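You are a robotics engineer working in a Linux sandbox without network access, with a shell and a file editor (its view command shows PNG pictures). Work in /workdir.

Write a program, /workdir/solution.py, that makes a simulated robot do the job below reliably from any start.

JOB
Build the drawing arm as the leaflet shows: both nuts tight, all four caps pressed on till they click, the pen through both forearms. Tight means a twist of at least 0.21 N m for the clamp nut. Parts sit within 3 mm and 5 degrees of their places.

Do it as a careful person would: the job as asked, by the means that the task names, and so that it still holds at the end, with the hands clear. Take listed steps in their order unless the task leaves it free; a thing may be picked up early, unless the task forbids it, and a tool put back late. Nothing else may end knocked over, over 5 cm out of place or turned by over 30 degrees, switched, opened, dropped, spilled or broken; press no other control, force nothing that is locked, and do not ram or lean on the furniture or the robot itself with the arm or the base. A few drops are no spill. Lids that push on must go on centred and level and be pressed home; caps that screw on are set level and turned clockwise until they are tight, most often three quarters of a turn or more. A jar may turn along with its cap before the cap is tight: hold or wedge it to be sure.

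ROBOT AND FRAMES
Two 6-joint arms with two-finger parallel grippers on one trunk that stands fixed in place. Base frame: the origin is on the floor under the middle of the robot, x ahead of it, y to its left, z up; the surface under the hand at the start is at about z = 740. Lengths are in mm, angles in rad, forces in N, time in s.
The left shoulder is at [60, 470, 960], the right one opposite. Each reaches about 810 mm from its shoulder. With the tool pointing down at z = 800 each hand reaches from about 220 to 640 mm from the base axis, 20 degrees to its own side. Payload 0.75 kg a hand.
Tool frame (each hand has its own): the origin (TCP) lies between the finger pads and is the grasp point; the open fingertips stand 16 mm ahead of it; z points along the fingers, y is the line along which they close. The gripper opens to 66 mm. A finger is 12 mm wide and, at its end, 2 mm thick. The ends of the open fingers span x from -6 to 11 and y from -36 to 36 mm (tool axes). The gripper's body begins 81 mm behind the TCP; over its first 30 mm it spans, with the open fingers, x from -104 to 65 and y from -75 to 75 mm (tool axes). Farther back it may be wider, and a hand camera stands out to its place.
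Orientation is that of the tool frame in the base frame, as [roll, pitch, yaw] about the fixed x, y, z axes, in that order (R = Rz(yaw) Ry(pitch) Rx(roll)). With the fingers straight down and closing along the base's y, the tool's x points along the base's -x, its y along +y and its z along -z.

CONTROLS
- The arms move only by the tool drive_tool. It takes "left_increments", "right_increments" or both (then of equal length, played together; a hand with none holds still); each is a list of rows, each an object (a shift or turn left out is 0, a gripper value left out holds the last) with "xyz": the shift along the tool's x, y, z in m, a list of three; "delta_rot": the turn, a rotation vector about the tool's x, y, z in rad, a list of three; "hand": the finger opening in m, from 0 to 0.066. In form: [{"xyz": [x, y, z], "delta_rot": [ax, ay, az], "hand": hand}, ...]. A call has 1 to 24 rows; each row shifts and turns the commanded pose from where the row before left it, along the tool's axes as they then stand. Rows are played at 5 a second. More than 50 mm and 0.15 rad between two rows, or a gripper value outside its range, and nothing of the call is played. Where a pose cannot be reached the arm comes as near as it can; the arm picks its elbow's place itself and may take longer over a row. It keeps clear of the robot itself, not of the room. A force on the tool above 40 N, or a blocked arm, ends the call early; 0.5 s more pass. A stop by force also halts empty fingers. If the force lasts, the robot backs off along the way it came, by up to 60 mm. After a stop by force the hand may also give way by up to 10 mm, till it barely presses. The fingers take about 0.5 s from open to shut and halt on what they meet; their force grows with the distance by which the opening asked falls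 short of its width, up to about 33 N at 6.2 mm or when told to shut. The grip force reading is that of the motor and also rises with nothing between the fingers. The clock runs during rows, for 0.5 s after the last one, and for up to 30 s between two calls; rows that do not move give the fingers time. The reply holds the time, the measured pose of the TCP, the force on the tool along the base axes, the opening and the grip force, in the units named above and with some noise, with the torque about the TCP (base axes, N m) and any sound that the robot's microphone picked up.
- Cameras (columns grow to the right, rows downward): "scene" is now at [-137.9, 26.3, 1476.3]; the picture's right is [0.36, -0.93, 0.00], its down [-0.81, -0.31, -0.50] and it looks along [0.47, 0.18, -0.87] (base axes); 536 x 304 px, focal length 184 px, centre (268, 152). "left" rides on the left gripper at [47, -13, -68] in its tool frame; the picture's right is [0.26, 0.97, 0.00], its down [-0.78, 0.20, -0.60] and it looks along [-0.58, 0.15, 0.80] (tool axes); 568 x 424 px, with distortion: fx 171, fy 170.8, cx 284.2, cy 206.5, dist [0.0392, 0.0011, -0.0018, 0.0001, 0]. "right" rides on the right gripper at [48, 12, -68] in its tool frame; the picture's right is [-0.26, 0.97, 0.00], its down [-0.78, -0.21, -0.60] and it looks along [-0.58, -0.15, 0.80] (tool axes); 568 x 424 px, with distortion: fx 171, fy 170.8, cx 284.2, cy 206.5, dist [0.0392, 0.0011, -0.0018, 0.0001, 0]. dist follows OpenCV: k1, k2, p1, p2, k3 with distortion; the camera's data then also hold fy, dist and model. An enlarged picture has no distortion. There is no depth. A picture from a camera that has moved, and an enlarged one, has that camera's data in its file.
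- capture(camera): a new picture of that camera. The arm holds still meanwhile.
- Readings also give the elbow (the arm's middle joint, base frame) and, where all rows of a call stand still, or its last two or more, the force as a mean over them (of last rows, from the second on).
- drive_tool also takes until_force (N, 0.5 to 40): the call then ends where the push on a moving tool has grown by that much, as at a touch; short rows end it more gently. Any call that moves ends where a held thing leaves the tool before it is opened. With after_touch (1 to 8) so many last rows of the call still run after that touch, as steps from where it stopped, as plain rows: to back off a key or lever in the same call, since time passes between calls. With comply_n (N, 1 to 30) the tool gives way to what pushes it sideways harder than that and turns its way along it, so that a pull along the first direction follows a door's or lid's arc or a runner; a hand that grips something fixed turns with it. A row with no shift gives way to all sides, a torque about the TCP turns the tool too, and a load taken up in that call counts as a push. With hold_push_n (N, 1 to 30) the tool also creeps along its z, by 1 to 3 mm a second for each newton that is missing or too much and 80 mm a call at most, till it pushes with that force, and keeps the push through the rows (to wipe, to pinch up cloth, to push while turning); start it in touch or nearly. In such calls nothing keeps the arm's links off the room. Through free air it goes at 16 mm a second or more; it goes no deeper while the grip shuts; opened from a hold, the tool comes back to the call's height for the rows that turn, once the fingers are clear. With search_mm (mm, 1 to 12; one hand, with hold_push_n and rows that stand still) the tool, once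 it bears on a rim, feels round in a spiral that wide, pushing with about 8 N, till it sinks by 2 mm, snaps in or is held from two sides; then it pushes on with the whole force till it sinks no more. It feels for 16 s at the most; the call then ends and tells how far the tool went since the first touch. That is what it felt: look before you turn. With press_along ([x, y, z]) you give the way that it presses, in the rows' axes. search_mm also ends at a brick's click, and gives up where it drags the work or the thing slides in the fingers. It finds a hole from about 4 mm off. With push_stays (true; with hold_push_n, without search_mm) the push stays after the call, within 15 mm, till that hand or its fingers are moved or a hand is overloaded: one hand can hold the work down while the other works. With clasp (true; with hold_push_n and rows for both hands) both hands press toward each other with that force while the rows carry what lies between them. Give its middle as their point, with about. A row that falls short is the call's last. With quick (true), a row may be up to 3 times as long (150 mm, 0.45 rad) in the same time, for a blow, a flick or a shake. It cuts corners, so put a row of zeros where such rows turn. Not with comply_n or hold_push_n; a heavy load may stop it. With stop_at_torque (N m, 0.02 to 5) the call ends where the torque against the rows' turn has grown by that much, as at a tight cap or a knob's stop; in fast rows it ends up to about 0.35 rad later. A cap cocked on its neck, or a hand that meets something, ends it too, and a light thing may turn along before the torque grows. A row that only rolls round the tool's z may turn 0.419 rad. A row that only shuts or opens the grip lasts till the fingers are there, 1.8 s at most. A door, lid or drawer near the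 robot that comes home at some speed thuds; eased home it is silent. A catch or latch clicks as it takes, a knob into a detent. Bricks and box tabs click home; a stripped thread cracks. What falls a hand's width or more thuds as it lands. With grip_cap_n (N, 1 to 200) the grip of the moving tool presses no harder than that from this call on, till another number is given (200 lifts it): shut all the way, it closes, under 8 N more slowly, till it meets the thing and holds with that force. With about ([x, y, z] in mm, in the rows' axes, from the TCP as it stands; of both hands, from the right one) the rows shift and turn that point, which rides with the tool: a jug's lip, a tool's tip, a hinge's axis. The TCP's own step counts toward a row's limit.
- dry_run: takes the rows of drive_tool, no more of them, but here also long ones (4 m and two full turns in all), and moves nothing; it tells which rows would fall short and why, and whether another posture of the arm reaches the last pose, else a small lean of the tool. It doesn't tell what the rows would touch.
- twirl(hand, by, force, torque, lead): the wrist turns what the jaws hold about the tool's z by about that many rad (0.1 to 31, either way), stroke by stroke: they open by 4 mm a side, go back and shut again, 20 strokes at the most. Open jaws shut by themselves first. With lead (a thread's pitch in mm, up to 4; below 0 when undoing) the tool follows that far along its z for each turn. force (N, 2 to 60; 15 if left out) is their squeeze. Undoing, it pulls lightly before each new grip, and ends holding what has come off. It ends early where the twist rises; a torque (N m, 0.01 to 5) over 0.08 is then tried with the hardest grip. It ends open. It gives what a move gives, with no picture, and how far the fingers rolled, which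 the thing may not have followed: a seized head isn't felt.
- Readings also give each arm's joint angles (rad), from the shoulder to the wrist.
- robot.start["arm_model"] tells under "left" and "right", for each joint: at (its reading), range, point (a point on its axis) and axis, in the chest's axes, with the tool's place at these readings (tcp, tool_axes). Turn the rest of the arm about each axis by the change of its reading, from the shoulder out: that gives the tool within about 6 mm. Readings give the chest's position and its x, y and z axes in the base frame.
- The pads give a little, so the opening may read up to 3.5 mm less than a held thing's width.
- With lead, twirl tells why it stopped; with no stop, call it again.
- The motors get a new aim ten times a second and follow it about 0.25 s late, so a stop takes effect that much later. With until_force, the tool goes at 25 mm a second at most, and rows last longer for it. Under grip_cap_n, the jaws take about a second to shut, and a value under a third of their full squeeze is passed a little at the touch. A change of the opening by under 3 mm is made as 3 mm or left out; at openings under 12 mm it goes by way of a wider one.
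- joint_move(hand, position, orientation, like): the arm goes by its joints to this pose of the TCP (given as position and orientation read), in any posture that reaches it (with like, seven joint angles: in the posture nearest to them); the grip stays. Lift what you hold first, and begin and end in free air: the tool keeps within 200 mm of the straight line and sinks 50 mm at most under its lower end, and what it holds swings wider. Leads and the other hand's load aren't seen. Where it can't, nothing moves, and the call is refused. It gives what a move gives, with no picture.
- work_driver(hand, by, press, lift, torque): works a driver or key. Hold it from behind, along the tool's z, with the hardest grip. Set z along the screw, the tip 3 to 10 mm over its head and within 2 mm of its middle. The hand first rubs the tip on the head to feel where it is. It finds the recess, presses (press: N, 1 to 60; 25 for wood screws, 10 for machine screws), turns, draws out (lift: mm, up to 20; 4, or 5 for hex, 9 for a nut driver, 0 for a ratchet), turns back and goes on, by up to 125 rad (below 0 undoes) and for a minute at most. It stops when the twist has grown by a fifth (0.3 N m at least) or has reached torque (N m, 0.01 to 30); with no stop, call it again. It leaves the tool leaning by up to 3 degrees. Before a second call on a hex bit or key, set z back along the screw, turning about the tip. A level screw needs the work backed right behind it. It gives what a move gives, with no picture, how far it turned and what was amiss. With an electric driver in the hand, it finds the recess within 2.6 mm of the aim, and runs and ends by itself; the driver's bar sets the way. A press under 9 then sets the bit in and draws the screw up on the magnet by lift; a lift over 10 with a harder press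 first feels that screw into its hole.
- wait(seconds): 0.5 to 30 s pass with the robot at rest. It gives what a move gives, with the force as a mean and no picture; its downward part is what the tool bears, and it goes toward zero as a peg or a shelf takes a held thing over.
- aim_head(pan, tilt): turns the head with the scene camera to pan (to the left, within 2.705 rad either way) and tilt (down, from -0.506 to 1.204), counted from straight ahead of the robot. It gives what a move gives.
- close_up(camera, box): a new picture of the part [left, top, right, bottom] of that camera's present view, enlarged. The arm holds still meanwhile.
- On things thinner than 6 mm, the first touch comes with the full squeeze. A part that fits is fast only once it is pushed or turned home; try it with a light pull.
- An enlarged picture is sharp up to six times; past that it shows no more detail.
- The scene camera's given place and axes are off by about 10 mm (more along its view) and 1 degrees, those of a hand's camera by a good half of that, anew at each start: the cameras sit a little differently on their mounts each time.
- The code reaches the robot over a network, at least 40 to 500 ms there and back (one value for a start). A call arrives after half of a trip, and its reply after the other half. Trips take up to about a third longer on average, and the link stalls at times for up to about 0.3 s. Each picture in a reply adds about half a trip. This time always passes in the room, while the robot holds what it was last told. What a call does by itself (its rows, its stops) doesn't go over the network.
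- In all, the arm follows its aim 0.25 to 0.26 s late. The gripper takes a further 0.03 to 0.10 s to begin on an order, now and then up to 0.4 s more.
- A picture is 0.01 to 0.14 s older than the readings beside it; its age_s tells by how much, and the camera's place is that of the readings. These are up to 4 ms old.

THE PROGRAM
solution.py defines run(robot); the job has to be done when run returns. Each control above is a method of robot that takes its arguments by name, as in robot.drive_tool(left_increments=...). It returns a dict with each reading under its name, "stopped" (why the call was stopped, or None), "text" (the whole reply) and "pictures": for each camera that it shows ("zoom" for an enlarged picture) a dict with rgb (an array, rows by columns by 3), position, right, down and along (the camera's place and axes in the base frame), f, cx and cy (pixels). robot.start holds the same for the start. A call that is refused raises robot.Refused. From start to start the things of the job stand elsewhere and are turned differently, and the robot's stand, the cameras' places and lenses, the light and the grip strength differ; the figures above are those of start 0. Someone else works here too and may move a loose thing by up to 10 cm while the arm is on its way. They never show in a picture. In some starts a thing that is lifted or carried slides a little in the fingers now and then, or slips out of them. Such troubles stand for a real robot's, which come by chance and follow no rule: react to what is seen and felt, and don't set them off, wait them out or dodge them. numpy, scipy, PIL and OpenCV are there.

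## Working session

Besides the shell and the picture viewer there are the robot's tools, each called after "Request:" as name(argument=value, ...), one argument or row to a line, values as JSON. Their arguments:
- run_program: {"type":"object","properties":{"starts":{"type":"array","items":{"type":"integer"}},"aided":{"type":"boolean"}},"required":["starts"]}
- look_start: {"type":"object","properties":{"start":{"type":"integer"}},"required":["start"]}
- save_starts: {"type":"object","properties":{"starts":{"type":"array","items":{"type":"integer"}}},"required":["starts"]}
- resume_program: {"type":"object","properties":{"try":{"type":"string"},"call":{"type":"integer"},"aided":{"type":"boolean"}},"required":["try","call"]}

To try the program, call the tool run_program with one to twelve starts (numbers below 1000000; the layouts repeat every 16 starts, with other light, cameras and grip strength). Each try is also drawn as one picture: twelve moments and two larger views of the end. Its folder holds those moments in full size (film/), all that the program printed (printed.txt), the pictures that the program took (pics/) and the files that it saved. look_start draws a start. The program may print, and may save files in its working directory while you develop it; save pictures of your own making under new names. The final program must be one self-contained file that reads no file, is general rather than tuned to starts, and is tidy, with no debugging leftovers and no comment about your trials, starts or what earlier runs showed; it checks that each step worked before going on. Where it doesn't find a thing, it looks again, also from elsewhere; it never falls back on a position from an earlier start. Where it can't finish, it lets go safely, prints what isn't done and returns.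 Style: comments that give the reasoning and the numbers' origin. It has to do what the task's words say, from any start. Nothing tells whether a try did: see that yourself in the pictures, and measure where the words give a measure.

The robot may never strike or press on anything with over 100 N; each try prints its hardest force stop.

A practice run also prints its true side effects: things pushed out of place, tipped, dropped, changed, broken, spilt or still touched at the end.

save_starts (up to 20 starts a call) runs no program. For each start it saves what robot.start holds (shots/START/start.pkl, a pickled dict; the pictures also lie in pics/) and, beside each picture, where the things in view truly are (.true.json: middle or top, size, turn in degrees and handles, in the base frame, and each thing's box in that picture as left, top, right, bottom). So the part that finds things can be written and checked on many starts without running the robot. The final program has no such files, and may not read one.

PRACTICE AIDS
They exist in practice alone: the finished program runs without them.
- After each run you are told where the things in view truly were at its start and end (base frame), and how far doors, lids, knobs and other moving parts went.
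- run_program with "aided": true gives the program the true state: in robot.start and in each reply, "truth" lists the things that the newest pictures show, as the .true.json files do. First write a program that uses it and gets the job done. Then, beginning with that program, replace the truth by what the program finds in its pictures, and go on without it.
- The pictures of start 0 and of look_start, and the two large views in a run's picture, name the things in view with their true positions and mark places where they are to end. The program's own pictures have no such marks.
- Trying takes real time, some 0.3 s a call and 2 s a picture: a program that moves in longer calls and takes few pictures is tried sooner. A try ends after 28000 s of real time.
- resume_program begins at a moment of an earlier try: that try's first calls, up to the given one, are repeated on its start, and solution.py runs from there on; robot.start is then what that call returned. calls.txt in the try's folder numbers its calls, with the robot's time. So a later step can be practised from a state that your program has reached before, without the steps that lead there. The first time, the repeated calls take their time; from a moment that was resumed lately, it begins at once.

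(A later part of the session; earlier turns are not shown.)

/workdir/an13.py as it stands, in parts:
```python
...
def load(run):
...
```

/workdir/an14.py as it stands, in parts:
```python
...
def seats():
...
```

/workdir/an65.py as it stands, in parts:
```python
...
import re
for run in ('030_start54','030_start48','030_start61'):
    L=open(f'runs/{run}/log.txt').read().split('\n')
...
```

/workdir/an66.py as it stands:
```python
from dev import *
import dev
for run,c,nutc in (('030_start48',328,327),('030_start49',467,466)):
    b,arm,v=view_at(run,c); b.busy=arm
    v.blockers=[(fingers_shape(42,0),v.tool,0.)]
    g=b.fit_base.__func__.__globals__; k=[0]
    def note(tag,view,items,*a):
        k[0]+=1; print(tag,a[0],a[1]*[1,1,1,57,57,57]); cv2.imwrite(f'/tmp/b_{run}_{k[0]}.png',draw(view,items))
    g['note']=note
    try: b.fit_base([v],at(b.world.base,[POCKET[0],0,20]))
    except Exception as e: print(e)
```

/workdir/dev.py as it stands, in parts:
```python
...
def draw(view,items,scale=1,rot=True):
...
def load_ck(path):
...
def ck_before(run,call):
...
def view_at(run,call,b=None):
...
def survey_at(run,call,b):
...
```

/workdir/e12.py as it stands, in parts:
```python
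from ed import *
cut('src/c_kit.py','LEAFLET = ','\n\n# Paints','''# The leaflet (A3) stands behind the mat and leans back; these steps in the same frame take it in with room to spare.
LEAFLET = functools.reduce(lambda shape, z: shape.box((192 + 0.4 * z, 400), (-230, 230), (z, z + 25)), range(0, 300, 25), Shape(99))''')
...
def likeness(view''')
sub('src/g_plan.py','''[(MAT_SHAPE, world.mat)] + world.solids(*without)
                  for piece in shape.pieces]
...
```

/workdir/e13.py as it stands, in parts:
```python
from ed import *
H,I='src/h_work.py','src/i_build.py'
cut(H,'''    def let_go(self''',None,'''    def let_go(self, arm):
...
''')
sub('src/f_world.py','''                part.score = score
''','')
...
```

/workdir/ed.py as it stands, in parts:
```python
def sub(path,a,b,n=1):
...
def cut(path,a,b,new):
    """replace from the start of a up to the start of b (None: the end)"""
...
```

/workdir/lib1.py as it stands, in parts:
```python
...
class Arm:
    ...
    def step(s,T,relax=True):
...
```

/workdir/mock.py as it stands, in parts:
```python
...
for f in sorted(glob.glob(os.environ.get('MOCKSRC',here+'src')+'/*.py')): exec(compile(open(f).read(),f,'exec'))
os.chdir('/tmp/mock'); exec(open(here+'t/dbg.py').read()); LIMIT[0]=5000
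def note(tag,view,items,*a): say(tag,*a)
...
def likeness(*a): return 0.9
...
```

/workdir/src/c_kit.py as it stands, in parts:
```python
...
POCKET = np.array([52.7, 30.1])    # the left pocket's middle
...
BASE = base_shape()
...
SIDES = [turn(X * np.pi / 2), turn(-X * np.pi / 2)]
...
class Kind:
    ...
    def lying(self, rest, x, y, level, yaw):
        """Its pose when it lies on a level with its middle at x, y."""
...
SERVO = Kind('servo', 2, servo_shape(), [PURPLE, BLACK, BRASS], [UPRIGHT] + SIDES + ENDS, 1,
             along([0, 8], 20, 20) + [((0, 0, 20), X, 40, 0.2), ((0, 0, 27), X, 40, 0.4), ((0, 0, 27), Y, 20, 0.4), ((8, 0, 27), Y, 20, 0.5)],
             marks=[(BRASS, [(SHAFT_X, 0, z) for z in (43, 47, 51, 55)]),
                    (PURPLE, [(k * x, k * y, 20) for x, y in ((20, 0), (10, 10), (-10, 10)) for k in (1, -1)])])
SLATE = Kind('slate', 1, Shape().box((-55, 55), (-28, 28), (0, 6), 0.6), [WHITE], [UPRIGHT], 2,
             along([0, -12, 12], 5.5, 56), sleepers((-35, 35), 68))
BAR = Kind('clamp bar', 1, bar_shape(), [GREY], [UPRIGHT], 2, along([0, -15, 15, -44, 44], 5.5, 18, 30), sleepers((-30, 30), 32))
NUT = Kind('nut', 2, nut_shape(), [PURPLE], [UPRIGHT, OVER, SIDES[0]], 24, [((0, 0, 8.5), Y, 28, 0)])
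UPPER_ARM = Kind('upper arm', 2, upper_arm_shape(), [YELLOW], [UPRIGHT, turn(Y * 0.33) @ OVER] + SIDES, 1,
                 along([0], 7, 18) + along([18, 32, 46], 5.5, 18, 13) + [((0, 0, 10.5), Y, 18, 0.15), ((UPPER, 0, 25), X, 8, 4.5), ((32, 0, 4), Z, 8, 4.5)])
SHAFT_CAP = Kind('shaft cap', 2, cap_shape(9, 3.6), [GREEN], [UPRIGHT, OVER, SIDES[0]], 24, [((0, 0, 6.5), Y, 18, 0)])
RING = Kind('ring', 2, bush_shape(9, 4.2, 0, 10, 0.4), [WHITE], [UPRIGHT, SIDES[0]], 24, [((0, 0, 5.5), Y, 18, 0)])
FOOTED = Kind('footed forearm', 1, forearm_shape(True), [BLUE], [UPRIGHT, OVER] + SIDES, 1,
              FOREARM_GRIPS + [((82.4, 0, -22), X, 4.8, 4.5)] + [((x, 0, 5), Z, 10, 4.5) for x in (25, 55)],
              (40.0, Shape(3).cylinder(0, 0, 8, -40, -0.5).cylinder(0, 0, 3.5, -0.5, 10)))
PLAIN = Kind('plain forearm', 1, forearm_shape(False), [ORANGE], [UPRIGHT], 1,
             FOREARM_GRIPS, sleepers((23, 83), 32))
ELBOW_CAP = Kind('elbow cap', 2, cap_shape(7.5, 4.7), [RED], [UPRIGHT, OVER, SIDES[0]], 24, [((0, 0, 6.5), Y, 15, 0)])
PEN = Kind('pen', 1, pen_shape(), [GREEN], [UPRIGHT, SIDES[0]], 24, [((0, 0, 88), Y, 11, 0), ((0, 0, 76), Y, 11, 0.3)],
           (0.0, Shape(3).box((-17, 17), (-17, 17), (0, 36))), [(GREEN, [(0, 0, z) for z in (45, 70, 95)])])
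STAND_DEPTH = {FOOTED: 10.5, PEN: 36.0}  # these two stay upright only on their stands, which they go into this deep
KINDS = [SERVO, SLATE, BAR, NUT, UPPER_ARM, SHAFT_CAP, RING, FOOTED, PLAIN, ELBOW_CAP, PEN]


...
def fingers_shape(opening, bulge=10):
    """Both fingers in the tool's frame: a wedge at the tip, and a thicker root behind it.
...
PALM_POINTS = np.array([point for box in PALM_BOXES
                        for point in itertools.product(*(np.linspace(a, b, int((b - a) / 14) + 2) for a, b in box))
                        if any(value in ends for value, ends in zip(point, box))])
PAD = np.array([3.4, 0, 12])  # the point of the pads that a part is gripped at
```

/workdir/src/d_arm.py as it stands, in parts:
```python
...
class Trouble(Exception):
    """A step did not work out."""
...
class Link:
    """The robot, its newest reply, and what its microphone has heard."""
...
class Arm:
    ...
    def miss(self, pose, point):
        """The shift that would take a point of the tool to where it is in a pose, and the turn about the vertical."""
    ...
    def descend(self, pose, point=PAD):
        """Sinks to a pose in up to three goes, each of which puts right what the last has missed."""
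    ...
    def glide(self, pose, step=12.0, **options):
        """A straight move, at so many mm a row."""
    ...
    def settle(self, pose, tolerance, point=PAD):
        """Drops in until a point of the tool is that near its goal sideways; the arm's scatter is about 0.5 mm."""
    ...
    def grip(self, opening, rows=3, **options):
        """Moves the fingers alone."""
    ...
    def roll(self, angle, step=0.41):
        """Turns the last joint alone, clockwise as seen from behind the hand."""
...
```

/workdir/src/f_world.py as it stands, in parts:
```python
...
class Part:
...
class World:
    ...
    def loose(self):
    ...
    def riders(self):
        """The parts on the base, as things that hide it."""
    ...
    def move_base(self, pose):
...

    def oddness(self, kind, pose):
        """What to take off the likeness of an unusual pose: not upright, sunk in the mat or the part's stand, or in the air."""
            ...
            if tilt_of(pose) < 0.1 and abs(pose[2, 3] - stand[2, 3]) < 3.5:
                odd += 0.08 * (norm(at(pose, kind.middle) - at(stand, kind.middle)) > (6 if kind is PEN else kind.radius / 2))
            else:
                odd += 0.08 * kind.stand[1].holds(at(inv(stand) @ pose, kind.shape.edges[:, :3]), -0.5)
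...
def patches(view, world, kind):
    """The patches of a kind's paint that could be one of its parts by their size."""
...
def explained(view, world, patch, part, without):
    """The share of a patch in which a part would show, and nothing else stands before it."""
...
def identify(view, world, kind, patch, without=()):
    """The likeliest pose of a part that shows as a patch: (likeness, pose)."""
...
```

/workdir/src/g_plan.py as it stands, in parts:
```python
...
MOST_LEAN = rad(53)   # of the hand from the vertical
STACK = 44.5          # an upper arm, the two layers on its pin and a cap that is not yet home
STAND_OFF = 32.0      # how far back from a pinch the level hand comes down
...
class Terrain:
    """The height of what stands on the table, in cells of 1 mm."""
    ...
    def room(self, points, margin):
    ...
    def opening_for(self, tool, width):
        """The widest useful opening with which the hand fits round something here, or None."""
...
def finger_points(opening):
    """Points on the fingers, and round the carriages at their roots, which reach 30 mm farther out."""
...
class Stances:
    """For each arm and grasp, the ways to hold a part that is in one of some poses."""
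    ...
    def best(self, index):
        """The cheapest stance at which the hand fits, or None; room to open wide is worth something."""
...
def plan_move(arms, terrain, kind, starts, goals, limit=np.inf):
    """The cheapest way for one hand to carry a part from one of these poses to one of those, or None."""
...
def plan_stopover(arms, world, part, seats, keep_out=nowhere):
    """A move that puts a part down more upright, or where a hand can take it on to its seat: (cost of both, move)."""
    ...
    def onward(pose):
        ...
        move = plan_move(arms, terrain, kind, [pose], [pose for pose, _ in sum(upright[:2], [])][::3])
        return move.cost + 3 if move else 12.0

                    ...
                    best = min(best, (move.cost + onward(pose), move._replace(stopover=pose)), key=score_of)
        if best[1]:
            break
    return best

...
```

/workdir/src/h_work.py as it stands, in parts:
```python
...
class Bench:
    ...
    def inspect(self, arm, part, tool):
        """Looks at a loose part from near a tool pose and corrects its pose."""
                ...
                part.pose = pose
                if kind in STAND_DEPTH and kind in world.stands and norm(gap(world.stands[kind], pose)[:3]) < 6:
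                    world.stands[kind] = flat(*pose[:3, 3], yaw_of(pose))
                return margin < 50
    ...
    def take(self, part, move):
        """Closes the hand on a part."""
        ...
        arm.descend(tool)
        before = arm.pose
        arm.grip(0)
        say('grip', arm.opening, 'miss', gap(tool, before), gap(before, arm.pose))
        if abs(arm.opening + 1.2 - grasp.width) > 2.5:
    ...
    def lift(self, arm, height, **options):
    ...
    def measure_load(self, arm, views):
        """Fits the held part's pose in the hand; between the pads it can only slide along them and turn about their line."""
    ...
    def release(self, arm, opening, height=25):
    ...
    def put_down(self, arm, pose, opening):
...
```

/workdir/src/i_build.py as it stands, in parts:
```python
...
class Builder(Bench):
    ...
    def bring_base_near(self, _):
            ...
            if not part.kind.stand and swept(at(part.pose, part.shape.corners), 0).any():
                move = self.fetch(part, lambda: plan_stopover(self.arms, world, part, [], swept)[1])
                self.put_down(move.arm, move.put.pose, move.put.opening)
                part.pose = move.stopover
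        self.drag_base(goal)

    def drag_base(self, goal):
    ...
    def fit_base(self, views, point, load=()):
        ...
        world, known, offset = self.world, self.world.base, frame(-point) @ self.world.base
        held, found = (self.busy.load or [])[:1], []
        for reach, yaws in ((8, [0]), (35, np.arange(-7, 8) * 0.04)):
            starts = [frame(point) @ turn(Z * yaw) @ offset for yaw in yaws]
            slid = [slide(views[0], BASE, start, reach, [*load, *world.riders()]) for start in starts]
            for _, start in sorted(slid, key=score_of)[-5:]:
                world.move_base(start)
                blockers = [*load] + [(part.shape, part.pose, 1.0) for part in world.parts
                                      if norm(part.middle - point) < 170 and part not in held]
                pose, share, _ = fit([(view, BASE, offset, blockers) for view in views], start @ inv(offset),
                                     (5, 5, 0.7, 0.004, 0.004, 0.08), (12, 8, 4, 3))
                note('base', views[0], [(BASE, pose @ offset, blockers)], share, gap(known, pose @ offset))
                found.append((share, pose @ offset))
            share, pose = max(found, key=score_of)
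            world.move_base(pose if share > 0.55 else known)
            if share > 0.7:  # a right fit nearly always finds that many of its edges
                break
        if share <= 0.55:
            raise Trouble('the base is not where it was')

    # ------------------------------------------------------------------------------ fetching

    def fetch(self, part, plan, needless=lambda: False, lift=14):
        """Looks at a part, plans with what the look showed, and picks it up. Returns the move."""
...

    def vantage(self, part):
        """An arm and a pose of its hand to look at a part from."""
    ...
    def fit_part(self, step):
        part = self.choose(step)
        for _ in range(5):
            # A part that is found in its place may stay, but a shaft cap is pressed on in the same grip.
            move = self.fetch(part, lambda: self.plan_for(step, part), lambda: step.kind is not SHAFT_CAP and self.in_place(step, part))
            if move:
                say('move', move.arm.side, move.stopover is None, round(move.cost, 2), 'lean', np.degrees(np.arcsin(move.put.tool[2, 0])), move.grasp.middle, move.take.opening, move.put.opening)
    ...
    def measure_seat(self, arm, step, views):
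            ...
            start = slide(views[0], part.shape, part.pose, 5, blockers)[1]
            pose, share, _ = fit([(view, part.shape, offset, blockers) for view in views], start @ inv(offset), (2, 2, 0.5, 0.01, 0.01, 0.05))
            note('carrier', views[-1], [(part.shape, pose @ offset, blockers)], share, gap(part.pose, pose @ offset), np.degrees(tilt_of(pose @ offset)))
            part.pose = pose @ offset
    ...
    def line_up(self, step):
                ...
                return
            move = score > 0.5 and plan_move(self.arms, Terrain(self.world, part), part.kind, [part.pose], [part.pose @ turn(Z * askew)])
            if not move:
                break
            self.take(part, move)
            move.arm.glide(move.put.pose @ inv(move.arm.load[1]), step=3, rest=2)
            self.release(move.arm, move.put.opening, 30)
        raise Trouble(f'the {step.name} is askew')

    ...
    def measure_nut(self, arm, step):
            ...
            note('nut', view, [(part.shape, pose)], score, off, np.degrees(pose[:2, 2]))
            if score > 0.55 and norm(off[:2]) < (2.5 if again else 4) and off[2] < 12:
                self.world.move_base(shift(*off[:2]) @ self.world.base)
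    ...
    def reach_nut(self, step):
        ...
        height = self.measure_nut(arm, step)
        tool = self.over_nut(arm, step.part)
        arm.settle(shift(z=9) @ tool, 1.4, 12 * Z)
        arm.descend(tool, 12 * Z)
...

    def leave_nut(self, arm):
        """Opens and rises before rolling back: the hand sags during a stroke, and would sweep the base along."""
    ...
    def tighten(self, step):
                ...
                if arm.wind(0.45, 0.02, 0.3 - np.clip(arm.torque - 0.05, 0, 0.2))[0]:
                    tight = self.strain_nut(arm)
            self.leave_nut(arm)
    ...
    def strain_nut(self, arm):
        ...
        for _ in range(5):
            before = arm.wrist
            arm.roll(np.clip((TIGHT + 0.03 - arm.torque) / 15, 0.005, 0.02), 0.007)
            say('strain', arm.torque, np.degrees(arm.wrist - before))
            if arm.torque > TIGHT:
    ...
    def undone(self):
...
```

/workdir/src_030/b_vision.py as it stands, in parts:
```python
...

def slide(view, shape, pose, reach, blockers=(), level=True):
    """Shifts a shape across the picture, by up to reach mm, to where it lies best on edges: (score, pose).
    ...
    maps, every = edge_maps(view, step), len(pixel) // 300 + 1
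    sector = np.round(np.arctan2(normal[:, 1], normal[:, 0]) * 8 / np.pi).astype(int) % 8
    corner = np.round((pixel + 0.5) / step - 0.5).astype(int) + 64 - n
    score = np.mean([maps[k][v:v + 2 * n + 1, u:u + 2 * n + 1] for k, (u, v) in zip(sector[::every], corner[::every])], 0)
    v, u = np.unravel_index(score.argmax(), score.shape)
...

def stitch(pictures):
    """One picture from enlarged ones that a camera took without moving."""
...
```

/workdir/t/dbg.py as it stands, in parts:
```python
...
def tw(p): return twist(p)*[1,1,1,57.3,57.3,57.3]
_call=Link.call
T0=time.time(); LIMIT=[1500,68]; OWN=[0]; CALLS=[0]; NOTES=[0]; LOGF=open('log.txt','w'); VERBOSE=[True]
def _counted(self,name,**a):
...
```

View /tmp/m.png

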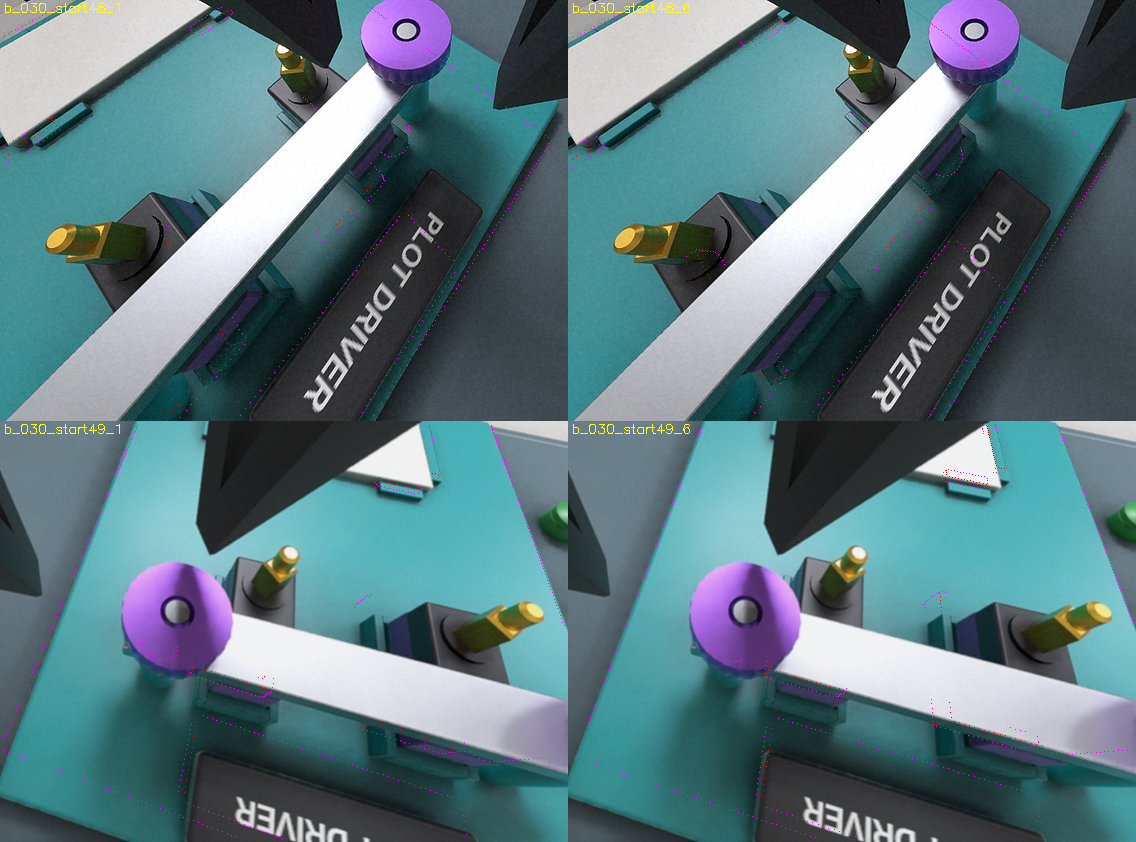

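```bash
cd /workdir && cat > e15.py <<'E'
from ed import *
B,I='src/b_vision.py','src/i_build.py'
sub(B,"def stitch(",'''def sweep(view, things, pivot, blockers):
    """The level shift (to 30 mm) and turn about a pivot (to 0.2 rad) that puts the edges of some things best on a picture's."""
    points, normals = [], []
    for shape, pose, _ in things:
        point, _, normal, _ = edge_samples(view, shape, pose, [*blockers] + [other for other in things if other[1] is not pose])
        points, normals = points + [at(pose, point)], normals + [normal]
    every = sum(map(len, points)) // 500 + 1
    points, normals, maps = np.vstack(points)[::every], np.vstack(normals)[::every], np.array(edge_maps(view, 2))
    shifts, found = np.array([(x, y, 0) for x in range(-30, 31, 2) for y in range(-30, 31, 2)]), []
    for yaw in np.arange(-10, 11) * 0.02:
        turned = frame(pivot) @ turn(Z * yaw) @ frame(-pivot)
        pixel = np.clip(view.project(at(turned, points) + shifts[:, None]) / 2 + 64.25, 0, view.size // 2 + 120).astype(int)
        scores = maps[sector_of(normals), pixel[..., 1], pixel[..., 0]].mean(1)
        found.append((scores.max(), frame(shifts[scores.argmax()]) @ turned))
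    return max(found, key=score_of)[1]


def stitch(''')
sub(B,'''    sector = np.round(np.arctan2(normal[:, 1], normal[:, 0]) * 8 / np.pi).astype(int) % 8
''','')
sub(B,"in zip(sector[::every], corner[::every])], 0)","in zip(sector_of(normal[::every]), corner[::every])], 0)")
sub(B,"def slide(",'''def sector_of(normal):
    return np.round(np.arctan2(normal[:, 1], normal[:, 0]) * 8 / np.pi).astype(int) % 8


def slide(''')
cut(I,"        held, found = (self.busy.load or [])[:1], []","    # ------------------------------------------------------------------------------ fetching",'''        held, found = (self.busy.load or [])[:1], []
        for afar in (False, True):
            world.move_base(known)
            world.move_base(sweep(views[0], [(BASE, known, 0), *world.riders()], point, load) @ known if afar else
                            slide(views[0], BASE, known, 8, [*load, *world.riders()])[1])
            blockers = [*load] + [(part.shape, part.pose, 1.0) for part in world.parts
                                  if norm(part.middle - point) < 170 and part not in held]
            pose, share, _ = fit([(view, BASE, offset, blockers) for view in views], world.base @ inv(offset),
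                                 (5, 5, 0.7, 0.004, 0.004, 0.08), (12, 8, 4, 3))
            note('base', views[0], [(BASE, pose @ offset, blockers)], share, gap(known, pose @ offset))
            found.append((share, pose @ offset))
            if share > 0.72:  # a right fit nearly always finds that many of its edges
                break
        share, pose = max(found, key=score_of)
        world.move_base(pose if share > 0.55 else known)
        if share <= 0.55:
            raise Trouble('the base is not where it was')

''')
E
python3 e15.py; rm /tmp/b_030*; time timeout 100 python3 an66.py;  python3 mont.py /tmp/m.png /tmp/b_030_start48_2.png /tmp/b_030_start49_2.png -c 2 -s 1
```

```text
base 0.4781659388646288 [-8.74 -3.64  1.1   0.1   0.03  0.76]
base 0.9042553191489362 [-9.62  9.41 -0.17 -0.   -0.26  3.54]
base 0.42634315424610053 [-1.82 11.48 -1.    0.09 -0.67  0.61]
base 0.8342342342342343 [ 6.4  11.81  0.11 -0.07  0.04  2.35]
real	0m4.331s
user	0m3.987s
sys	0m0.394s
```

View /tmp/m.png

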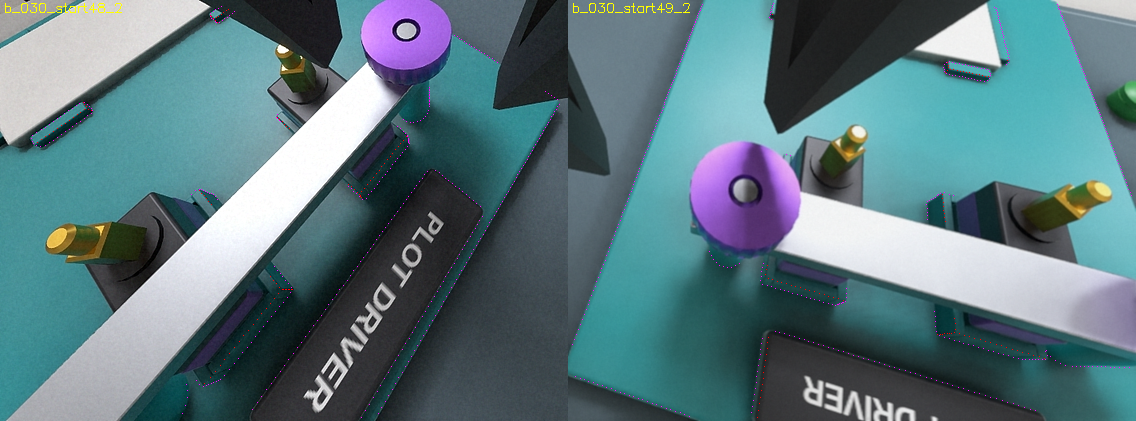

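```bash
cd /workdir && cat > e16.py <<'E'
from ed import *
I='src/i_build.py'
sub(I,"norm(off[:2]) < (2.5 if again else 4) and off[2] < 12:","norm(off[:2]) < (2.5 if again else 12) and -4 < off[2] < 12:")
cut(I,"        tool = self.over_nut(arm, step.part)\n        arm.settle","    def leave_nut",'''        tool = shift(z=0.7) @ self.over_nut(arm, step.part)
        for _ in range(3):
            arm.settle(shift(z=9) @ tool, 1.4, 12 * Z)
            arm.descend(tool, 12 * Z)
            say('reach', arm.miss(tool, 12 * Z)[:3], 'lean', np.degrees(np.arccos(-tool[2, 2])))
            if arm.miss(tool, 12 * Z)[2] < 3.5 + height / 2:  # any lower, and the fingertips would sweep into the bar
                return arm, height
            self.lift(arm, 15)
        raise Trouble(f'the hand does not come to rest round the {step.name}')

''')
sub(I,"tight = self.strain_nut(arm)","tight = self.strain_nut(arm) and arm.opening > 24")
sub(I,"""            before = arm.wrist
            arm.roll(np.clip(""","""            arm.roll(np.clip(""")
sub(I,"say('strain', arm.torque, np.degrees(arm.wrist - before))","say('strain', arm.torque, np.degrees(arm.wrist), arm.opening)")
sub(I,"""            pose, share, _ = fit([(view, part.shape, offset, blockers) for view in views], start @ inv(offset), (2, 2, 0.5, 0.01, 0.01, 0.05))
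            note('carrier', views[-1], [(part.shape, pose @ offset, blockers)], share, gap""","""            pose = fit([(view, part.shape, offset, blockers) for view in views], start @ inv(offset),
                       (2, 2, 0.5, 0.01, 0.01, 0.05))[0]
            note('carrier', views[-1], [(part.shape, pose @ offset, blockers)], likeness(views[0], part.kind, pose @ offset, blockers), gap""")
sub('src/h_work.py',"""        before = arm.pose
        arm.grip(0)
        say('grip', arm.opening, 'miss', gap(tool, before), gap(before, arm.pose))""","""        arm.grip(0)
        say('grip', arm.opening, 'miss', gap(tool, arm.pose))""")
# making room
sub(I,"""                move = self.fetch(part, lambda: plan_stopover(self.arms, world, part, [], swept)[1])
                self.put_down(move.arm, move.put.pose, move.put.opening)
                part.pose = move.stopover
        self.drag_base(goal)
""","""                self.put_aside(part, swept)
        self.drag_base(goal)

    def put_aside(self, part, keep_out):
        move = self.fetch(part, lambda: plan_stopover(self.arms, self.world, part, [], keep_out)[1])
        self.put_down(move.arm, move.put.pose, move.put.opening)
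        part.pose = move.stopover

    def plan_swing(self, part, angle):
        return plan_move(self.arms, Terrain(self.world, part), part.kind, [part.pose], [part.pose @ turn(Z * angle)])

    def swing_round(self, move):
        \"\"\"Turns the held forearm about the pin that it is on, and lets go.\"\"\"
        move.arm.glide(move.put.pose @ inv(move.arm.load[1]), step=3, rest=2)
        self.release(move.arm, move.put.opening, 30)

    def clear_way(self, part, plan):
        \"\"\"Moves the loose neighbour that keeps the hands from a part. The footed forearm is only swung round on its stand.\"\"\"
        def helps(other, pose):
            other.pose, pose = pose, other.pose
            move, other.pose = plan(), pose
            return move

        for other in sorted(self.world.loose(), key=lambda other: norm(other.middle - part.middle))[1:4]:
            if other.kind is FOOTED and tilt_of(other.pose) < 0.1:
                terrain, beam = Terrain(self.world, other), FOOTED.shape.edges[FOOTED.shape.edges[:, 0] > 20, :3]
                for angle in (0.5, -0.5, 0.8, -0.8):
                    pose = other.pose @ turn(Z * angle)
                    if terrain.room(at(pose, beam), 10) > -2.5 and self.plan_swing(other, angle) and helps(other, pose):
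                        return self.swing_round(self.fetch(other, lambda: self.plan_swing(other, angle), lift=0))
            elif other.kind is not PEN and helps(other, shift(z=-200) @ other.pose):
                return self.put_aside(other, lambda points, margin: np.linalg.norm(points - part.middle, axis=1) < margin + 110)
""")
sub(I,"""            move = score > 0.5 and plan_move(self.arms, Terrain(self.world, part), part.kind, [part.pose], [part.pose @ turn(Z * askew)])
            if not move:
                break
            self.take(part, move)
            move.arm.glide(move.put.pose @ inv(move.arm.load[1]), step=3, rest=2)
            self.release(move.arm, move.put.opening, 30)
""","""            move = score > 0.5 and self.plan_swing(part, askew)
            if not move:
                break
            self.take(part, move)
            self.swing_round(move)
""")
cut(I,"    def fetch(","    def vantage",'''    def fetch(self, part, plan, step=None, lift=14):
        """Looks at a part, plans with what the look showed, and picks it up. Returns the move.

        For a step's part, neighbours in the way are moved, and one found in its place is left there (no move).
        """
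        move = plan()
        for _ in range(4):
            # Where the far view allows no plan, a close one may.
            arm, tool = (move.arm, move.take.tool) if move else self.vantage(part)
            before = part.pose
            sharp = self.inspect(arm, part, tool)
            # A shaft cap is never left, since it is pressed on in the same grip.
            if step and sharp and step.kind is not SHAFT_CAP and norm(gap(part.pose, self.seat(step))[:3]) < 20:
                self.measure_base(arm)
                if self.in_place(step, part):
                    return None
            move = plan()
            if step and sharp and not move:
                self.clear_way(part, plan)
                move = plan()
            elif move and sharp and move.arm is arm and norm(at(before, part.kind.middle) - part.middle) < 25:
                self.take(part, move)
                if lift:
                    self.lift(arm, lift)
                return move
        raise Trouble(f'no way was found to take the {part.kind.name}')

''')
sub(I,"""            # A part that is found in its place may stay, but a shaft cap is pressed on in the same grip.
            move = self.fetch(part, lambda: self.plan_for(step, part), lambda: step.kind is not SHAFT_CAP and self.in_place(step, part))
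""","""            move = self.fetch(part, lambda: self.plan_for(step, part), step)
""")
sub('t/dbg.py',"LIMIT=[1500,68]","LIMIT=[1500,85]")
sub('src/c_kit.py',"KINDS = [SERVO, SLATE, BAR, NUT, UPPER_ARM, SHAFT_CAP, RING, FOOTED, PLAIN, ELBOW_CAP, PEN]\n","")
sub('t/dbg.py',"_call=Link.call","KINDS = [SERVO, SLATE, BAR, NUT, UPPER_ARM, SHAFT_CAP, RING, FOOTED, PLAIN, ELBOW_CAP, PEN]\n_call=Link.call")
E
python3 e16.py; time timeout 500 python3 mock.py runs/030_start63/ck_264.pkl "[p for p in b.world.parts if p.kind is NUT][0].pose=flat(702,184,750); [p for p in b.world.parts if p.kind is FOOTED][0].pose=flat(665,335,790,-np.pi/2)" 2>&1 | tail -30 | cut -c1-250
```

```text
Could not fit the left nut: no way was found to take the nut.
Could not fit the left nut: no way was found to take the nut.
Could not fit the left nut: no way was found to take the nut.
Could not fit the left nut: no way was found to take the nut.
Could not fit the left nut: no way was found to take the nut.
Could not fit the left nut: no way was found to take the nut.
next ['fit the left nut'] 339 133
264 
 left nut | 278 
 left nut | 290 
 left nut | 303 
 left nut | 315 
 left nut | 328 
 left nut | 
real	2m14.666s
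user	2m12.253s
sys	0m1.055s
```

```bash
cd /workdir && cat > an67.py <<'E'
from dev import *
import time
b=load_ck('runs/030_start63/ck_264.pkl')
nut=[p for p in b.world.parts if p.kind is NUT][0]
nut.pose=flat(702,184,750)
fo=[p for p in b.world.parts if p.kind is FOOTED][0]; fo.pose=p0=flat(665,335,790,-np.pi/2)
step=b.undone()[0][2]
terrain, beam = Terrain(b.world, fo), FOOTED.shape.edges[FOOTED.shape.edges[:, 0] > 20, :3]
for a in (0.3,0.5,-0.5,0.8,-0.8):
    t=time.time()
    fo.pose=p0; m=b.plan_swing(fo,a); fo.pose=p0@turn(Z*a); m2=b.plan_for(step,nut)
    print(a,terrain.room(at(fo.pose,beam),10),m and (m.cost,m.take.tool[:3,2],m.put.tool[:3,2]),m2 and (m2.cost,m2.take.tool[:3,2],m2.stopover is not None,m2.take.opening),time.time()-t)
E
timeout 200 python3 an67.py
```

```text
0.3 0.0 None (np.float64(6.5849845462417536), array([ 0.55, -0.15, -0.82]), True, 35) 2.878169059753418
0.5 0.0 None (np.float64(4.89674073328055), array([ 0.62, -0.17, -0.77]), True, 44) 0.47552919387817383
-0.5 0.0 None (np.float64(7.581237656245197), array([ 0.64,  0.  , -0.77]), True, 44) 0.34542131423950195
0.8 0.0 None (np.float64(4.89674073328055), array([ 0.62, -0.17, -0.77]), True, 44) 0.4026360511779785
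-0.8 -8.11041259765625 None (np.float64(7.581237656245197), array([ 0.64,  0.  , -0.77]), True, 44) 0.4837808609008789
```

```bash
cd /workdir && cat > an68.py <<'E'
from dev import *
b=load_ck('runs/030_start63/ck_264.pkl')
fo=[p for p in b.world.parts if p.kind is FOOTED][0]; fo.pose=p0=flat(665,335,790,-np.pi/2)
T=Terrain(b.world,fo); print(b.world.stands[FOOTED][:3,3],b.arms[0].offset)
S=Stances(b.arms,T,FOOTED,[p0]); G=S.grasps
order=np.argsort(S.costs[0].min(1))[:14]
for i in order:
    tool=p0@G[i].tool; print(i,round(S.costs[0,i,0],2),G[i].middle,tool[:3,2],tool[:3,1],round(G[i].cost,2),T.room(at(tool,PALM_POINTS),7),T.room(at(tool,finger_points(round(G[i].width))),1),T.opening_for(tool,G[i].width))
E
timeout 200 python3 an68.py
```

```text
[667.96 343.06 789.71] [-0.    0.95  1.3 ]
2089 0.53 [0. 0. 7.] [ 0.22 -0.53 -0.82] [-0.92 -0.39  0.  ] 0.78 75.8386214850766 -5.669533968156088 None
2087 0.54 [0. 0. 7.] [ 0.22 -0.53 -0.82] [-0.92 -0.39  0.  ] 0.59 74.52797821421416 -6.845877092293904 None
2085 0.56 [0. 0. 7.] [ 0.22 -0.53 -0.82] [-0.92 -0.39  0.  ] 0.4 73.21733494335183 -8.156520363156233 None
2083 0.59 [0. 0. 7.] [ 0.25 -0.59 -0.77] [-0.92 -0.39  0.  ] 0.78 63.19017503394923 -5.905276804028858 None
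2081 0.61 [0. 0. 7.] [ 0.25 -0.59 -0.77] [-0.92 -0.39  0.  ] 0.59 61.964503924958876 -7.129471563106108 None
2095 0.61 [0. 0. 7.] [ 0.19 -0.46 -0.87] [-0.92 -0.39  0.  ] 0.78 77.98462449842725 -5.411255381621231 None
2093 0.62 [0. 0. 7.] [ 0.19 -0.46 -0.87] [-0.92 -0.39  0.  ] 0.59 76.59898385237216 -6.530794189349308 None
2079 0.62 [0. 0. 7.] [ 0.25 -0.59 -0.77] [-0.92 -0.39  0.  ] 0.4 60.73883281596852 -7.092326257284526 None
2091 0.63 [0. 0. 7.] [ 0.19 -0.46 -0.87] [-0.92 -0.39  0.  ] 0.4 75.21334320631695 -7.916434835404516 None
2077 0.7 [0. 0. 7.] [ 0.28 -0.65 -0.71] [-0.92 -0.39  0.  ] 0.78 50.49461761308373 -6.2480484267256315 None
2075 0.71 [0. 0. 7.] [ 0.28 -0.65 -0.71] [-0.92 -0.39  0.  ] 0.59 49.363246763185316 -7.3794192766240485 None
2073 0.73 [0. 0. 7.] [ 0.28 -0.65 -0.71] [-0.92 -0.39  0.  ] 0.4 48.231875913286785 -7.387578201022393 None
2101 0.83 [0. 0. 7.] [ 0.16 -0.39 -0.91] [-0.92 -0.39  0.  ] 0.78 72.76184940608812 -5.5465725969265804 None
2099 0.84 [0. 0. 7.] [ 0.16 -0.39 -0.91] [-0.92 -0.39  0.  ] 0.59 71.3117569468294 -6.582499159679401 None
```

```bash
cd /workdir && cat > e17.py <<'E'
from ed import *
sub('src/h_work.py',"""                if kind in STAND_DEPTH and kind in world.stands and norm(gap(world.stands[kind], pose)[:3]) < 6:
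""","""                if world.on_peg(kind, pose):
""")
sub('src/f_world.py',"""                odd += 0.08 * (norm(at(pose, kind.middle) - at(stand, kind.middle)) > (6 if kind is PEN else kind.radius / 2))
""","""                near = norm(at(pose, kind.middle) - at(stand, kind.middle)) < kind.radius / 2
                odd += 0.08 * (not (self.on_peg(kind, pose) if kind in STAND_DEPTH else near))
""")
sub('src/f_world.py',"    def oddness(",'''    def on_peg(self, kind, pose):
        """Whether the pen or the footed forearm is on its stand, as far as the head's camera can have placed that."""
        return (kind in STAND_DEPTH and kind in self.stands and tilt_of(pose) < 0.1
                and norm(gap(self.stands[kind], pose)[:3] / [16, 16, 5]) < 1)

    def oddness(''')
sub('src/i_build.py',"if other.kind is FOOTED and tilt_of(other.pose) < 0.1:","if other.kind is FOOTED and self.world.on_peg(FOOTED, other.pose):")
E
python3 e17.py; time timeout 500 python3 mock.py runs/030_start63/ck_264.pkl "[p for p in b.world.parts if p.kind is NUT][0].pose=flat(702,184,750); b.world.stands[FOOTED]=[p for p in b.world.parts if p.kind is FOOTED][0].pose=flat(665,335,790,-np.pi/2)" 2>&1 | tail -30 | cut -c1-250
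```

```text
next [] 839 31
264 
 left nut | 291 move left False 4.90 lean 40.00 [0.0 0.0 8.5] 44 44 | 311 move left True 1.76 lean 20.00 [0.0 0.0 8.5] 44 44 | 383 
 right nut | 395 move right True 1.83 lean 20.00 [0.0 0.0 8.5] 44 44 | 490 
 left upper arm | 498 move left True 2.29 lean -20.00 [0.0 0.0 10.5] 34 25 | 514 
 right upper arm | 524 move left False 0.04 lean 5.00 [0.0 0.0 7.0] 34 34 | 541 move right True 1.95 lean -25.00 [0.0 0.0 10.5] 34 25 | 556 
 left shaft cap | 566 move left True 0.75 lean 25.00 [0.0 0.0 6.5] 34 34 | 579 
 right shaft cap | 589 move left True 0.91 lean 35.00 [0.0 0.0 6.5] 34 34 | 605 
 right ring | 617 move right True 0.38 lean 6.30 [0.0 0.0 5.5] 34 34 | 636 
 footed forearm | 649 move left True 1.13 lean 20.62 [0.0 0.0 7.0] 34 34 | 667 
 left ring | 678 move right True 1.57 lean 34.99 [0.0 0.0 5.5] 34 34 | 695 
 plain forearm | 707 move right True 1.42 lean 14.95 [0.0 0.0 7.0] 34 34 | 723 
 left elbow cap | 732 move right True 2.23 lean 29.99 [0.0 0.0 6.5] 31 31 | 748 pinch left [448.0 79.1 820.6] [45.8 41.1 115.7 1.9 -51.4 -88.0] [6.8 -6.8 -2.6] | 759 
 right elbow cap | 767 move right True 0.39 lean 11.06 [0.0 0.0 6.5] 31 31 | 783 pinch right [455.8 -83.4 820.7] [36.6 42.0 112.9 -33.0 -50.2 99.9] [4.8 8.4 -2.6] | 803 
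 pen | 811 move right True 0.41 lean 25.00 [0.0 0.0 88.0] 27 27 | 
real	0m32.576s
user	0m31.506s
sys	0m0.861s
```

```bash
cd /workdir && cat > an69.py <<'E'
from dev import *
b,arm,v=view_at('030_start61',813)
fo=[p for p in b.world.parts if p.kind is FOOTED][0]
v.blockers=[(fingers_shape(34,0),v.tool,0.)]
r=max([identify(v,b.world,FOOTED,p,[fo]) for p in patches(v,b.world,FOOTED)],key=score_of); print(r[0],repr(np.round(twist(r[1]),4).tolist()),r[1])
E
timeout 200 python3 an69.py
```

```text
0.6908026290350174 [735.1121, 272.688, 759.0308, 0.7593, -1.7223, -1.6403] [[ -0.63   0.02  -0.77 735.11]
 [ -0.77   0.06   0.63 272.69]
 [  0.06   1.    -0.02 759.03]
 [  0.     0.     0.     1.  ]]
```

```bash
cd /workdir && time timeout 500 python3 mock.py runs/030_start61/ck_752.pkl "[p for p in b.world.parts if p.kind is FOOTED][0].pose=untwist(np.array([735.1121, 272.688, 759.0308, 0.7593, -1.7223, -1.6403]))" 2>&1 | tail -30 | cut -c1-450
```

```text
Could not fit the footed forearm: the footed forearm could not be turned the right way.
Could not fit the footed forearm: the footed forearm could not be turned the right way.
Could not fit the footed forearm: the footed forearm could not be turned the right way.
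Could not fit the footed forearm: the footed forearm could not be turned the right way.
Could not fit the footed forearm: the footed forearm could not be turned the right way.
Could not fit the footed forearm: the footed forearm could not be turned the right way.
next ['fit the footed forearm'] 1207 65
752 
 footed forearm | 763 move left False 6.75 lean 25.00 [82.4 0.0 -22.0] 21 21 | 777 move left False 4.72 lean 15.00 [82.4 0.0 -22.0] 21 21 | 792 move left False 4.48 lean -0.00 [82.4 0.0 -22.0] 21 21 | 807 move left False 4.48 lean 0.00 [82.4 0.0 -22.0] 21 21 | 822 move left False 4.48 lean 0.00 [82.4 0.0 -22.0] 21 21 | 831 
 footed forearm | 839 move left False 4.48 lean -0.00 [82.4 0.0 -22.0] 21 21 | 854 move left False 4.48 lean -0.00 [82.4 0.0 -22.0] 21 21 | 868 move left False 4.48 lean -0.00 [82.4 0.0 -22.0] 21 21 | 883 move left False 4.48 lean -0.00 [82.4 0.0 -22.0] 21 21 | 897 move left False 4.48 lean -0.00 [82.4 0.0 -22.0] 21 21 | 906 
 footed forearm | 915 move left False 4.51 lean 5.00 [55.0 0.0 5.0] 26 26 | 929 move left False 4.48 lean -0.00 [82.4 0.0 -22.0] 21 21 | 945 move left False 4.48 lean -0.00 [82.4 0.0 -22.0] 21 21 | 959 move left False 4.48 lean -0.00 [82.4 0.0 -22.0] 21 21 | 974 move left False 4.48 lean -0.00 [82.4 0.0 -22.0] 21 21 | 982 
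 footed forearm | 990 move left False 4.48 lean 0.00 [82.4 0.0 -22.0] 21 21 | 1005 move left False 4.48 lean 0.00 [82.4 0.0 -22.0] 21 21 | 1019 move left False 4.48 lean 0.00 [82.4 0.0 -22.0] 21 21 | 1034 move left False 4.48 lean 0.00 [82.4 0.0 -22.0] 21 21 | 1048 move left False 4.48 lean 0.00 [82.4 0.0 -22.0] 21 21 | 1057 
 footed forearm | 1065 move left False 4.52 lean -0.00 [55.0 0.0 5.0] 26 26 | 1080 move left False 4.48 lean -0.00 [82.4 0.0 -22.0] 21 21 | 1096 move left False 4.48 lean -0.00 [82.4 0.0 -22.0] 21 21 | 1110 move left False 4.48 lean -0.00 [82.4 0.0 -22.0] 21 21 | 1125 move left False 4.48 lean -0.00 [82.4 0.0 -22.0] 21 21 | 1133 
 footed forearm | 1141 move left False 4.48 lean 0.00 [82.4 0.0 -22.0] 21 21 | 1156 move left False 4.48 lean 0.00 [82.4 0.0 -22.0] 21 21 | 1170 move left False 4.48 lean 0.00 [82.4 0.0 -22.0] 21 21 | 1185 move left False 4.48 lean 0.00 [82.4 0.0 -22.0] 21 21 | 1199 move left False 4.48 lean 0.00 [82.4 0.0 -22.0] 21 21 | 
real	1m6.501s
user	1m5.426s
sys	0m0.754s
```

```bash
cd /workdir && cat > an70.py <<'E'
from dev import *
for ck in ('runs/030_start61/ck_752.pkl',):
    b=load_ck(ck)
    fo=[p for p in b.world.parts if p.kind is FOOTED][0]; step=b.undone()[0][2]
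    T=Terrain(b.world,fo)
    for name,poses in (('seat',[b.seat(step)]),('stand',[b.world.stands[FOOTED]@turn(Z*y) for y in (-.52,0,.52)]),('lying',[FOOTED.lying(SIDES[0],400,250,750,y) for y in np.arange(12)*np.pi/6])):
        S=Stances(b.arms,T,FOOTED,poses); G=S.grasps
        idx=[i for i,g in enumerate(G) if g.width<5]
        print(name,len(idx),sorted({round(np.degrees(np.arctan2(G[i].tool[1,2],-G[i].tool[2,2]))) for i in idx})if name=='seat' else '')
        for a in (0,1):
            print(' reach',a,sorted({round(np.degrees(np.arctan2(G[i].tool[1,2],-G[i].tool[2,2]))) for i in idx if S.costs[a,i].min()<np.inf}))
            print(' fits ',a,sorted({(round(np.degrees(np.arctan2(G[i].tool[1,2],-G[i].tool[2,2]))),round(float(G[i].tool[0,1]))) for i in idx if S.best((a,i))}))
E
timeout 200 python3 an70.py
```

```text
seat 326 [-175, -170, -165, -160, -155, -150, -145, -140, -135, -130, -125, -120, -115, -110, -105, -100, -95, -90, -85, -80, -75, -70, -65, -60, -55, -50, -45, 45, 50, 55, 60, 65, 70, 75, 80, 85, 90, 95, 100, 105, 110, 115, 120, 125, 130, 135, 140, 145, 150, 155, 160, 165, 170, 175, 180]
 reach 0 []
 fits  0 []
 reach 1 [-55, -50, -45, 45]
 fits  1 [(45, -1), (45, 1)]
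stand 326 
 reach 0 [45, 50]
 fits  0 [(45, -1), (45, 1), (50, -1)]
 reach 1 []
 fits  1 []
lying 326 
 reach 0 [-140, -135, -130, -125, -120, -115, -110, -105, -100, -95, -90, -85, -80, -75, -70, -65, -60, -55, -50, -45]
 fits  0 [(-140, 1), (-135, -1), (-135, 1), (-130, -1), (-130, 1), (-125, -1), (-125, 1), (-120, -1), (-120, 1), (-115, -1), (-115, 1), (-110, -1), (-110, 1), (-105, -1), (-105, 1), (-100, -1), (-100, 1), (-95, -1), (-95, 1), (-90, -1), (-90, 1), (-85, -1), (-85, 1), (-80, -1), (-80, 1), (-75, -1), (-75, 1), (-70, -1), (-70, 1), (-65, -1), (-65, 1), (-60, -1), (-60, 1), (-55, -1), (-55, 1), (-50, -1), (-50, 1), (-45, -1), (-45, 1)]
 reach 1 []
 fits  1 []
```

```bash
cd /workdir && python3 - <<'E'
from ed import *
sub('src/g_plan.py',"""        if best[1]:
            break
    return best""","""        if best[0] < HOPELESS:
            break
    return best""")
sub('src/g_plan.py',"return move.cost + 3 if move else 12.0","return move.cost + 3 if move else HOPELESS")
sub('src/g_plan.py',"STACK = 44.5 ","HOPELESS = 16.0       # the cost of a stopover that leads nowhere; an easy move costs about 1\nSTACK = 44.5 ")
E
time timeout 500 python3 mock.py runs/030_start61/ck_752.pkl "[p for p in b.world.parts if p.kind is FOOTED][0].pose=untwist(np.array([735.1121, 272.688, 759.0308, 0.7593, -1.7223, -1.6403]))" 2>&1 | tail -30 | cut -c1-450
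```

```text
Could not fit the footed forearm: the footed forearm could not be turned the right way.
next [] 1062 38
752 
 footed forearm | 763 move left False 6.75 lean 25.00 [82.4 0.0 -22.0] 21 21 | 777 move left False 4.72 lean 15.00 [82.4 0.0 -22.0] 21 21 | 792 move left False 6.02 lean 50.00 [82.4 0.0 -22.0] 21 21 | 808 move left False 5.88 lean -40.00 [82.4 0.0 -22.0] 21 21 | 825 move left False 6.91 lean -50.00 [82.4 0.0 -22.0] 21 21 | 838 
 footed forearm | 847 move left True 3.25 lean 41.53 [0.0 0.0 7.0] 34 34 | 864 
 left ring | 877 move right True 0.86 lean 20.63 [0.0 0.0 5.5] 34 34 | 893 
 plain forearm | 904 move right True 0.54 lean 4.81 [0.0 0.0 7.0] 34 34 | 920 
 left elbow cap | 929 move right True 1.13 lean 18.19 [0.0 0.0 6.5] 31 31 | 944 pinch left [440.5 -3.3 820.8] [52.7 46.9 102.2 -0.0 -45.8 -92.8] [6.2 -7.5 -2.3] | 955 
 right elbow cap | 963 move right False 1.46 lean -38.54 [0.0 0.0 6.5] 31 31 | 980 move right False 1.19 lean -38.54 [0.0 0.0 6.5] 31 31 | 995 move right True 0.31 lean 2.37 [0.0 0.0 6.5] 31 31 | 1008 pinch right [434.3 -167.8 821.5] [28.4 37.6 128.9 -31.2 -64.1 96.6] [5.5 8.0 -2.4] | 1025 
 pen | 1034 move right True 0.31 lean 25.00 [0.0 0.0 88.0] 27 27 | 
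real	0m39.549s
user	0m38.381s
sys	0m0.724s
```

```bash
cd /workdir && python3 - <<'E'
from ed import *
sub('src/i_build.py',"""        part = self.choose(step)
        for _ in range(5):""","""        part = self.choose(step)
        for _ in range(6):""")
E
cat > an71.py <<'E'
from dev import *
b=ck_before('030_start49',467); w=b.world
print('known',w.base[:3,3],np.degrees(yaw_of(w.base)))
_,arm,v=view_at('030_start49',467,b); b.busy=arm; v.blockers=[(fingers_shape(42,0),v.tool,0.)]
g=b.fit_base.__func__.__globals__; g['note']=lambda *a:None
b.fit_base([v],at(w.base,[POCKET[0],0,20])); print('hand',w.base[:3,3],np.degrees(yaw_of(w.base)))
step=b.undone()[0][2]; w.seats.append((NUT,inv(w.base)@b.seat(step))); nut=step.part; b.unseat(step); nut.pose=shift(x=-10)@nut.pose
print('seat',b.seat(step)[:3,3])
sv=survey_at('030_start49',470,b)
for p in g['find_parts'](sv,w):
    if p.kind.name=='nut': print('survey',p.pose[:3,3],tilt_of(p.pose))
_,arm,v=view_at('030_start49',480,b); v.blockers=[(fingers_shape(42,0),v.tool,0.)]
for p in g['patches'](v,w,nut.kind):
    s,pose=g['identify'](v,w,nut.kind,p,[nut]); print(s,pose[:3,3],tilt_of(pose))
print(nut.kind is NUT)
E
timeout 200 python3 an71.py
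cat > an72.py <<'E'
from dev import *
b,arm,v=view_at('030_start54',950)
cap=[p for p in b.world.parts if p.kind is ELBOW_CAP][0]
v.blockers=[(fingers_shape(15,0),v.tool,0.)]
g=b.fit_base.__func__.__globals__
g['note']=lambda tag,view,items,*a:(print(a),cv2.imwrite('/tmp/l.png',draw(view,items)))
up=v.tool[:3,:3].T
held=frame(PAD,up)@shift(z=-6.5); arm.load=(cap,held)
b.measure_load(arm,[v])
E
timeout 100 python3 an72.py
```

```text
known [407.58  10.78 750.46] -0.016363549779228322
hand [413.98  22.6  750.57] 2.341945137711398
seat [482.98 -31.77 804.88]
survey [473.15 -30.9  818.14] 0.017814683826067088
0.9569506786062044 [482.85 -32.22 804.84] 0.0023220026837936065
True
('elbow cap', 0.9360655797309563, array([-0.19,  0.09,  0.8 ,  0.  , -0.  , -0.01]), 0.9360655797309563)
```

```bash
cd /workdir && cat >> an71.py <<'E'
for p in g['patches'](sv,w,nut.kind):
    gs=g['guesses'](sv,w,nut.kind,*p[:2])
    s,pose=g['recognise'](sv,w,nut.kind,gs,[nut]); s2,pose2=g['identify'](sv,w,nut.kind,p,[nut])
    print(len(gs),s,pose[:3,3],explained(sv,w,p,Part(NUT,pose),[nut]),'|',s2,pose2[:3,3],explained(sv,w,p,Part(NUT,pose2),[nut]))
E
timeout 200 python3 an71.py | tail -5
```

```text
True
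55 0.9240675791079953 [524.63 -33.77 760.02] 0.6222222222222222 | 0.8413317637772105 [473.15 -30.9  818.14] 1.0
52 1.0000000059604646 [518.8   88.47 760.02] 0.23484848484848486 | 0.8393275039880833 [467.11  81.39 818.33] 1.0
26 0.6238461598066183 [466.03 -16.12 773.92] 0.40145985401459855 | 0.5768857994714849 [443.18  -9.09 801.19] 1.0
26 0.6232467592072176 [472.17  54.83 773.56] 0.02857142857142857 | 0.4880756585958143 [441.8   51.1  799.84] 1.0
```

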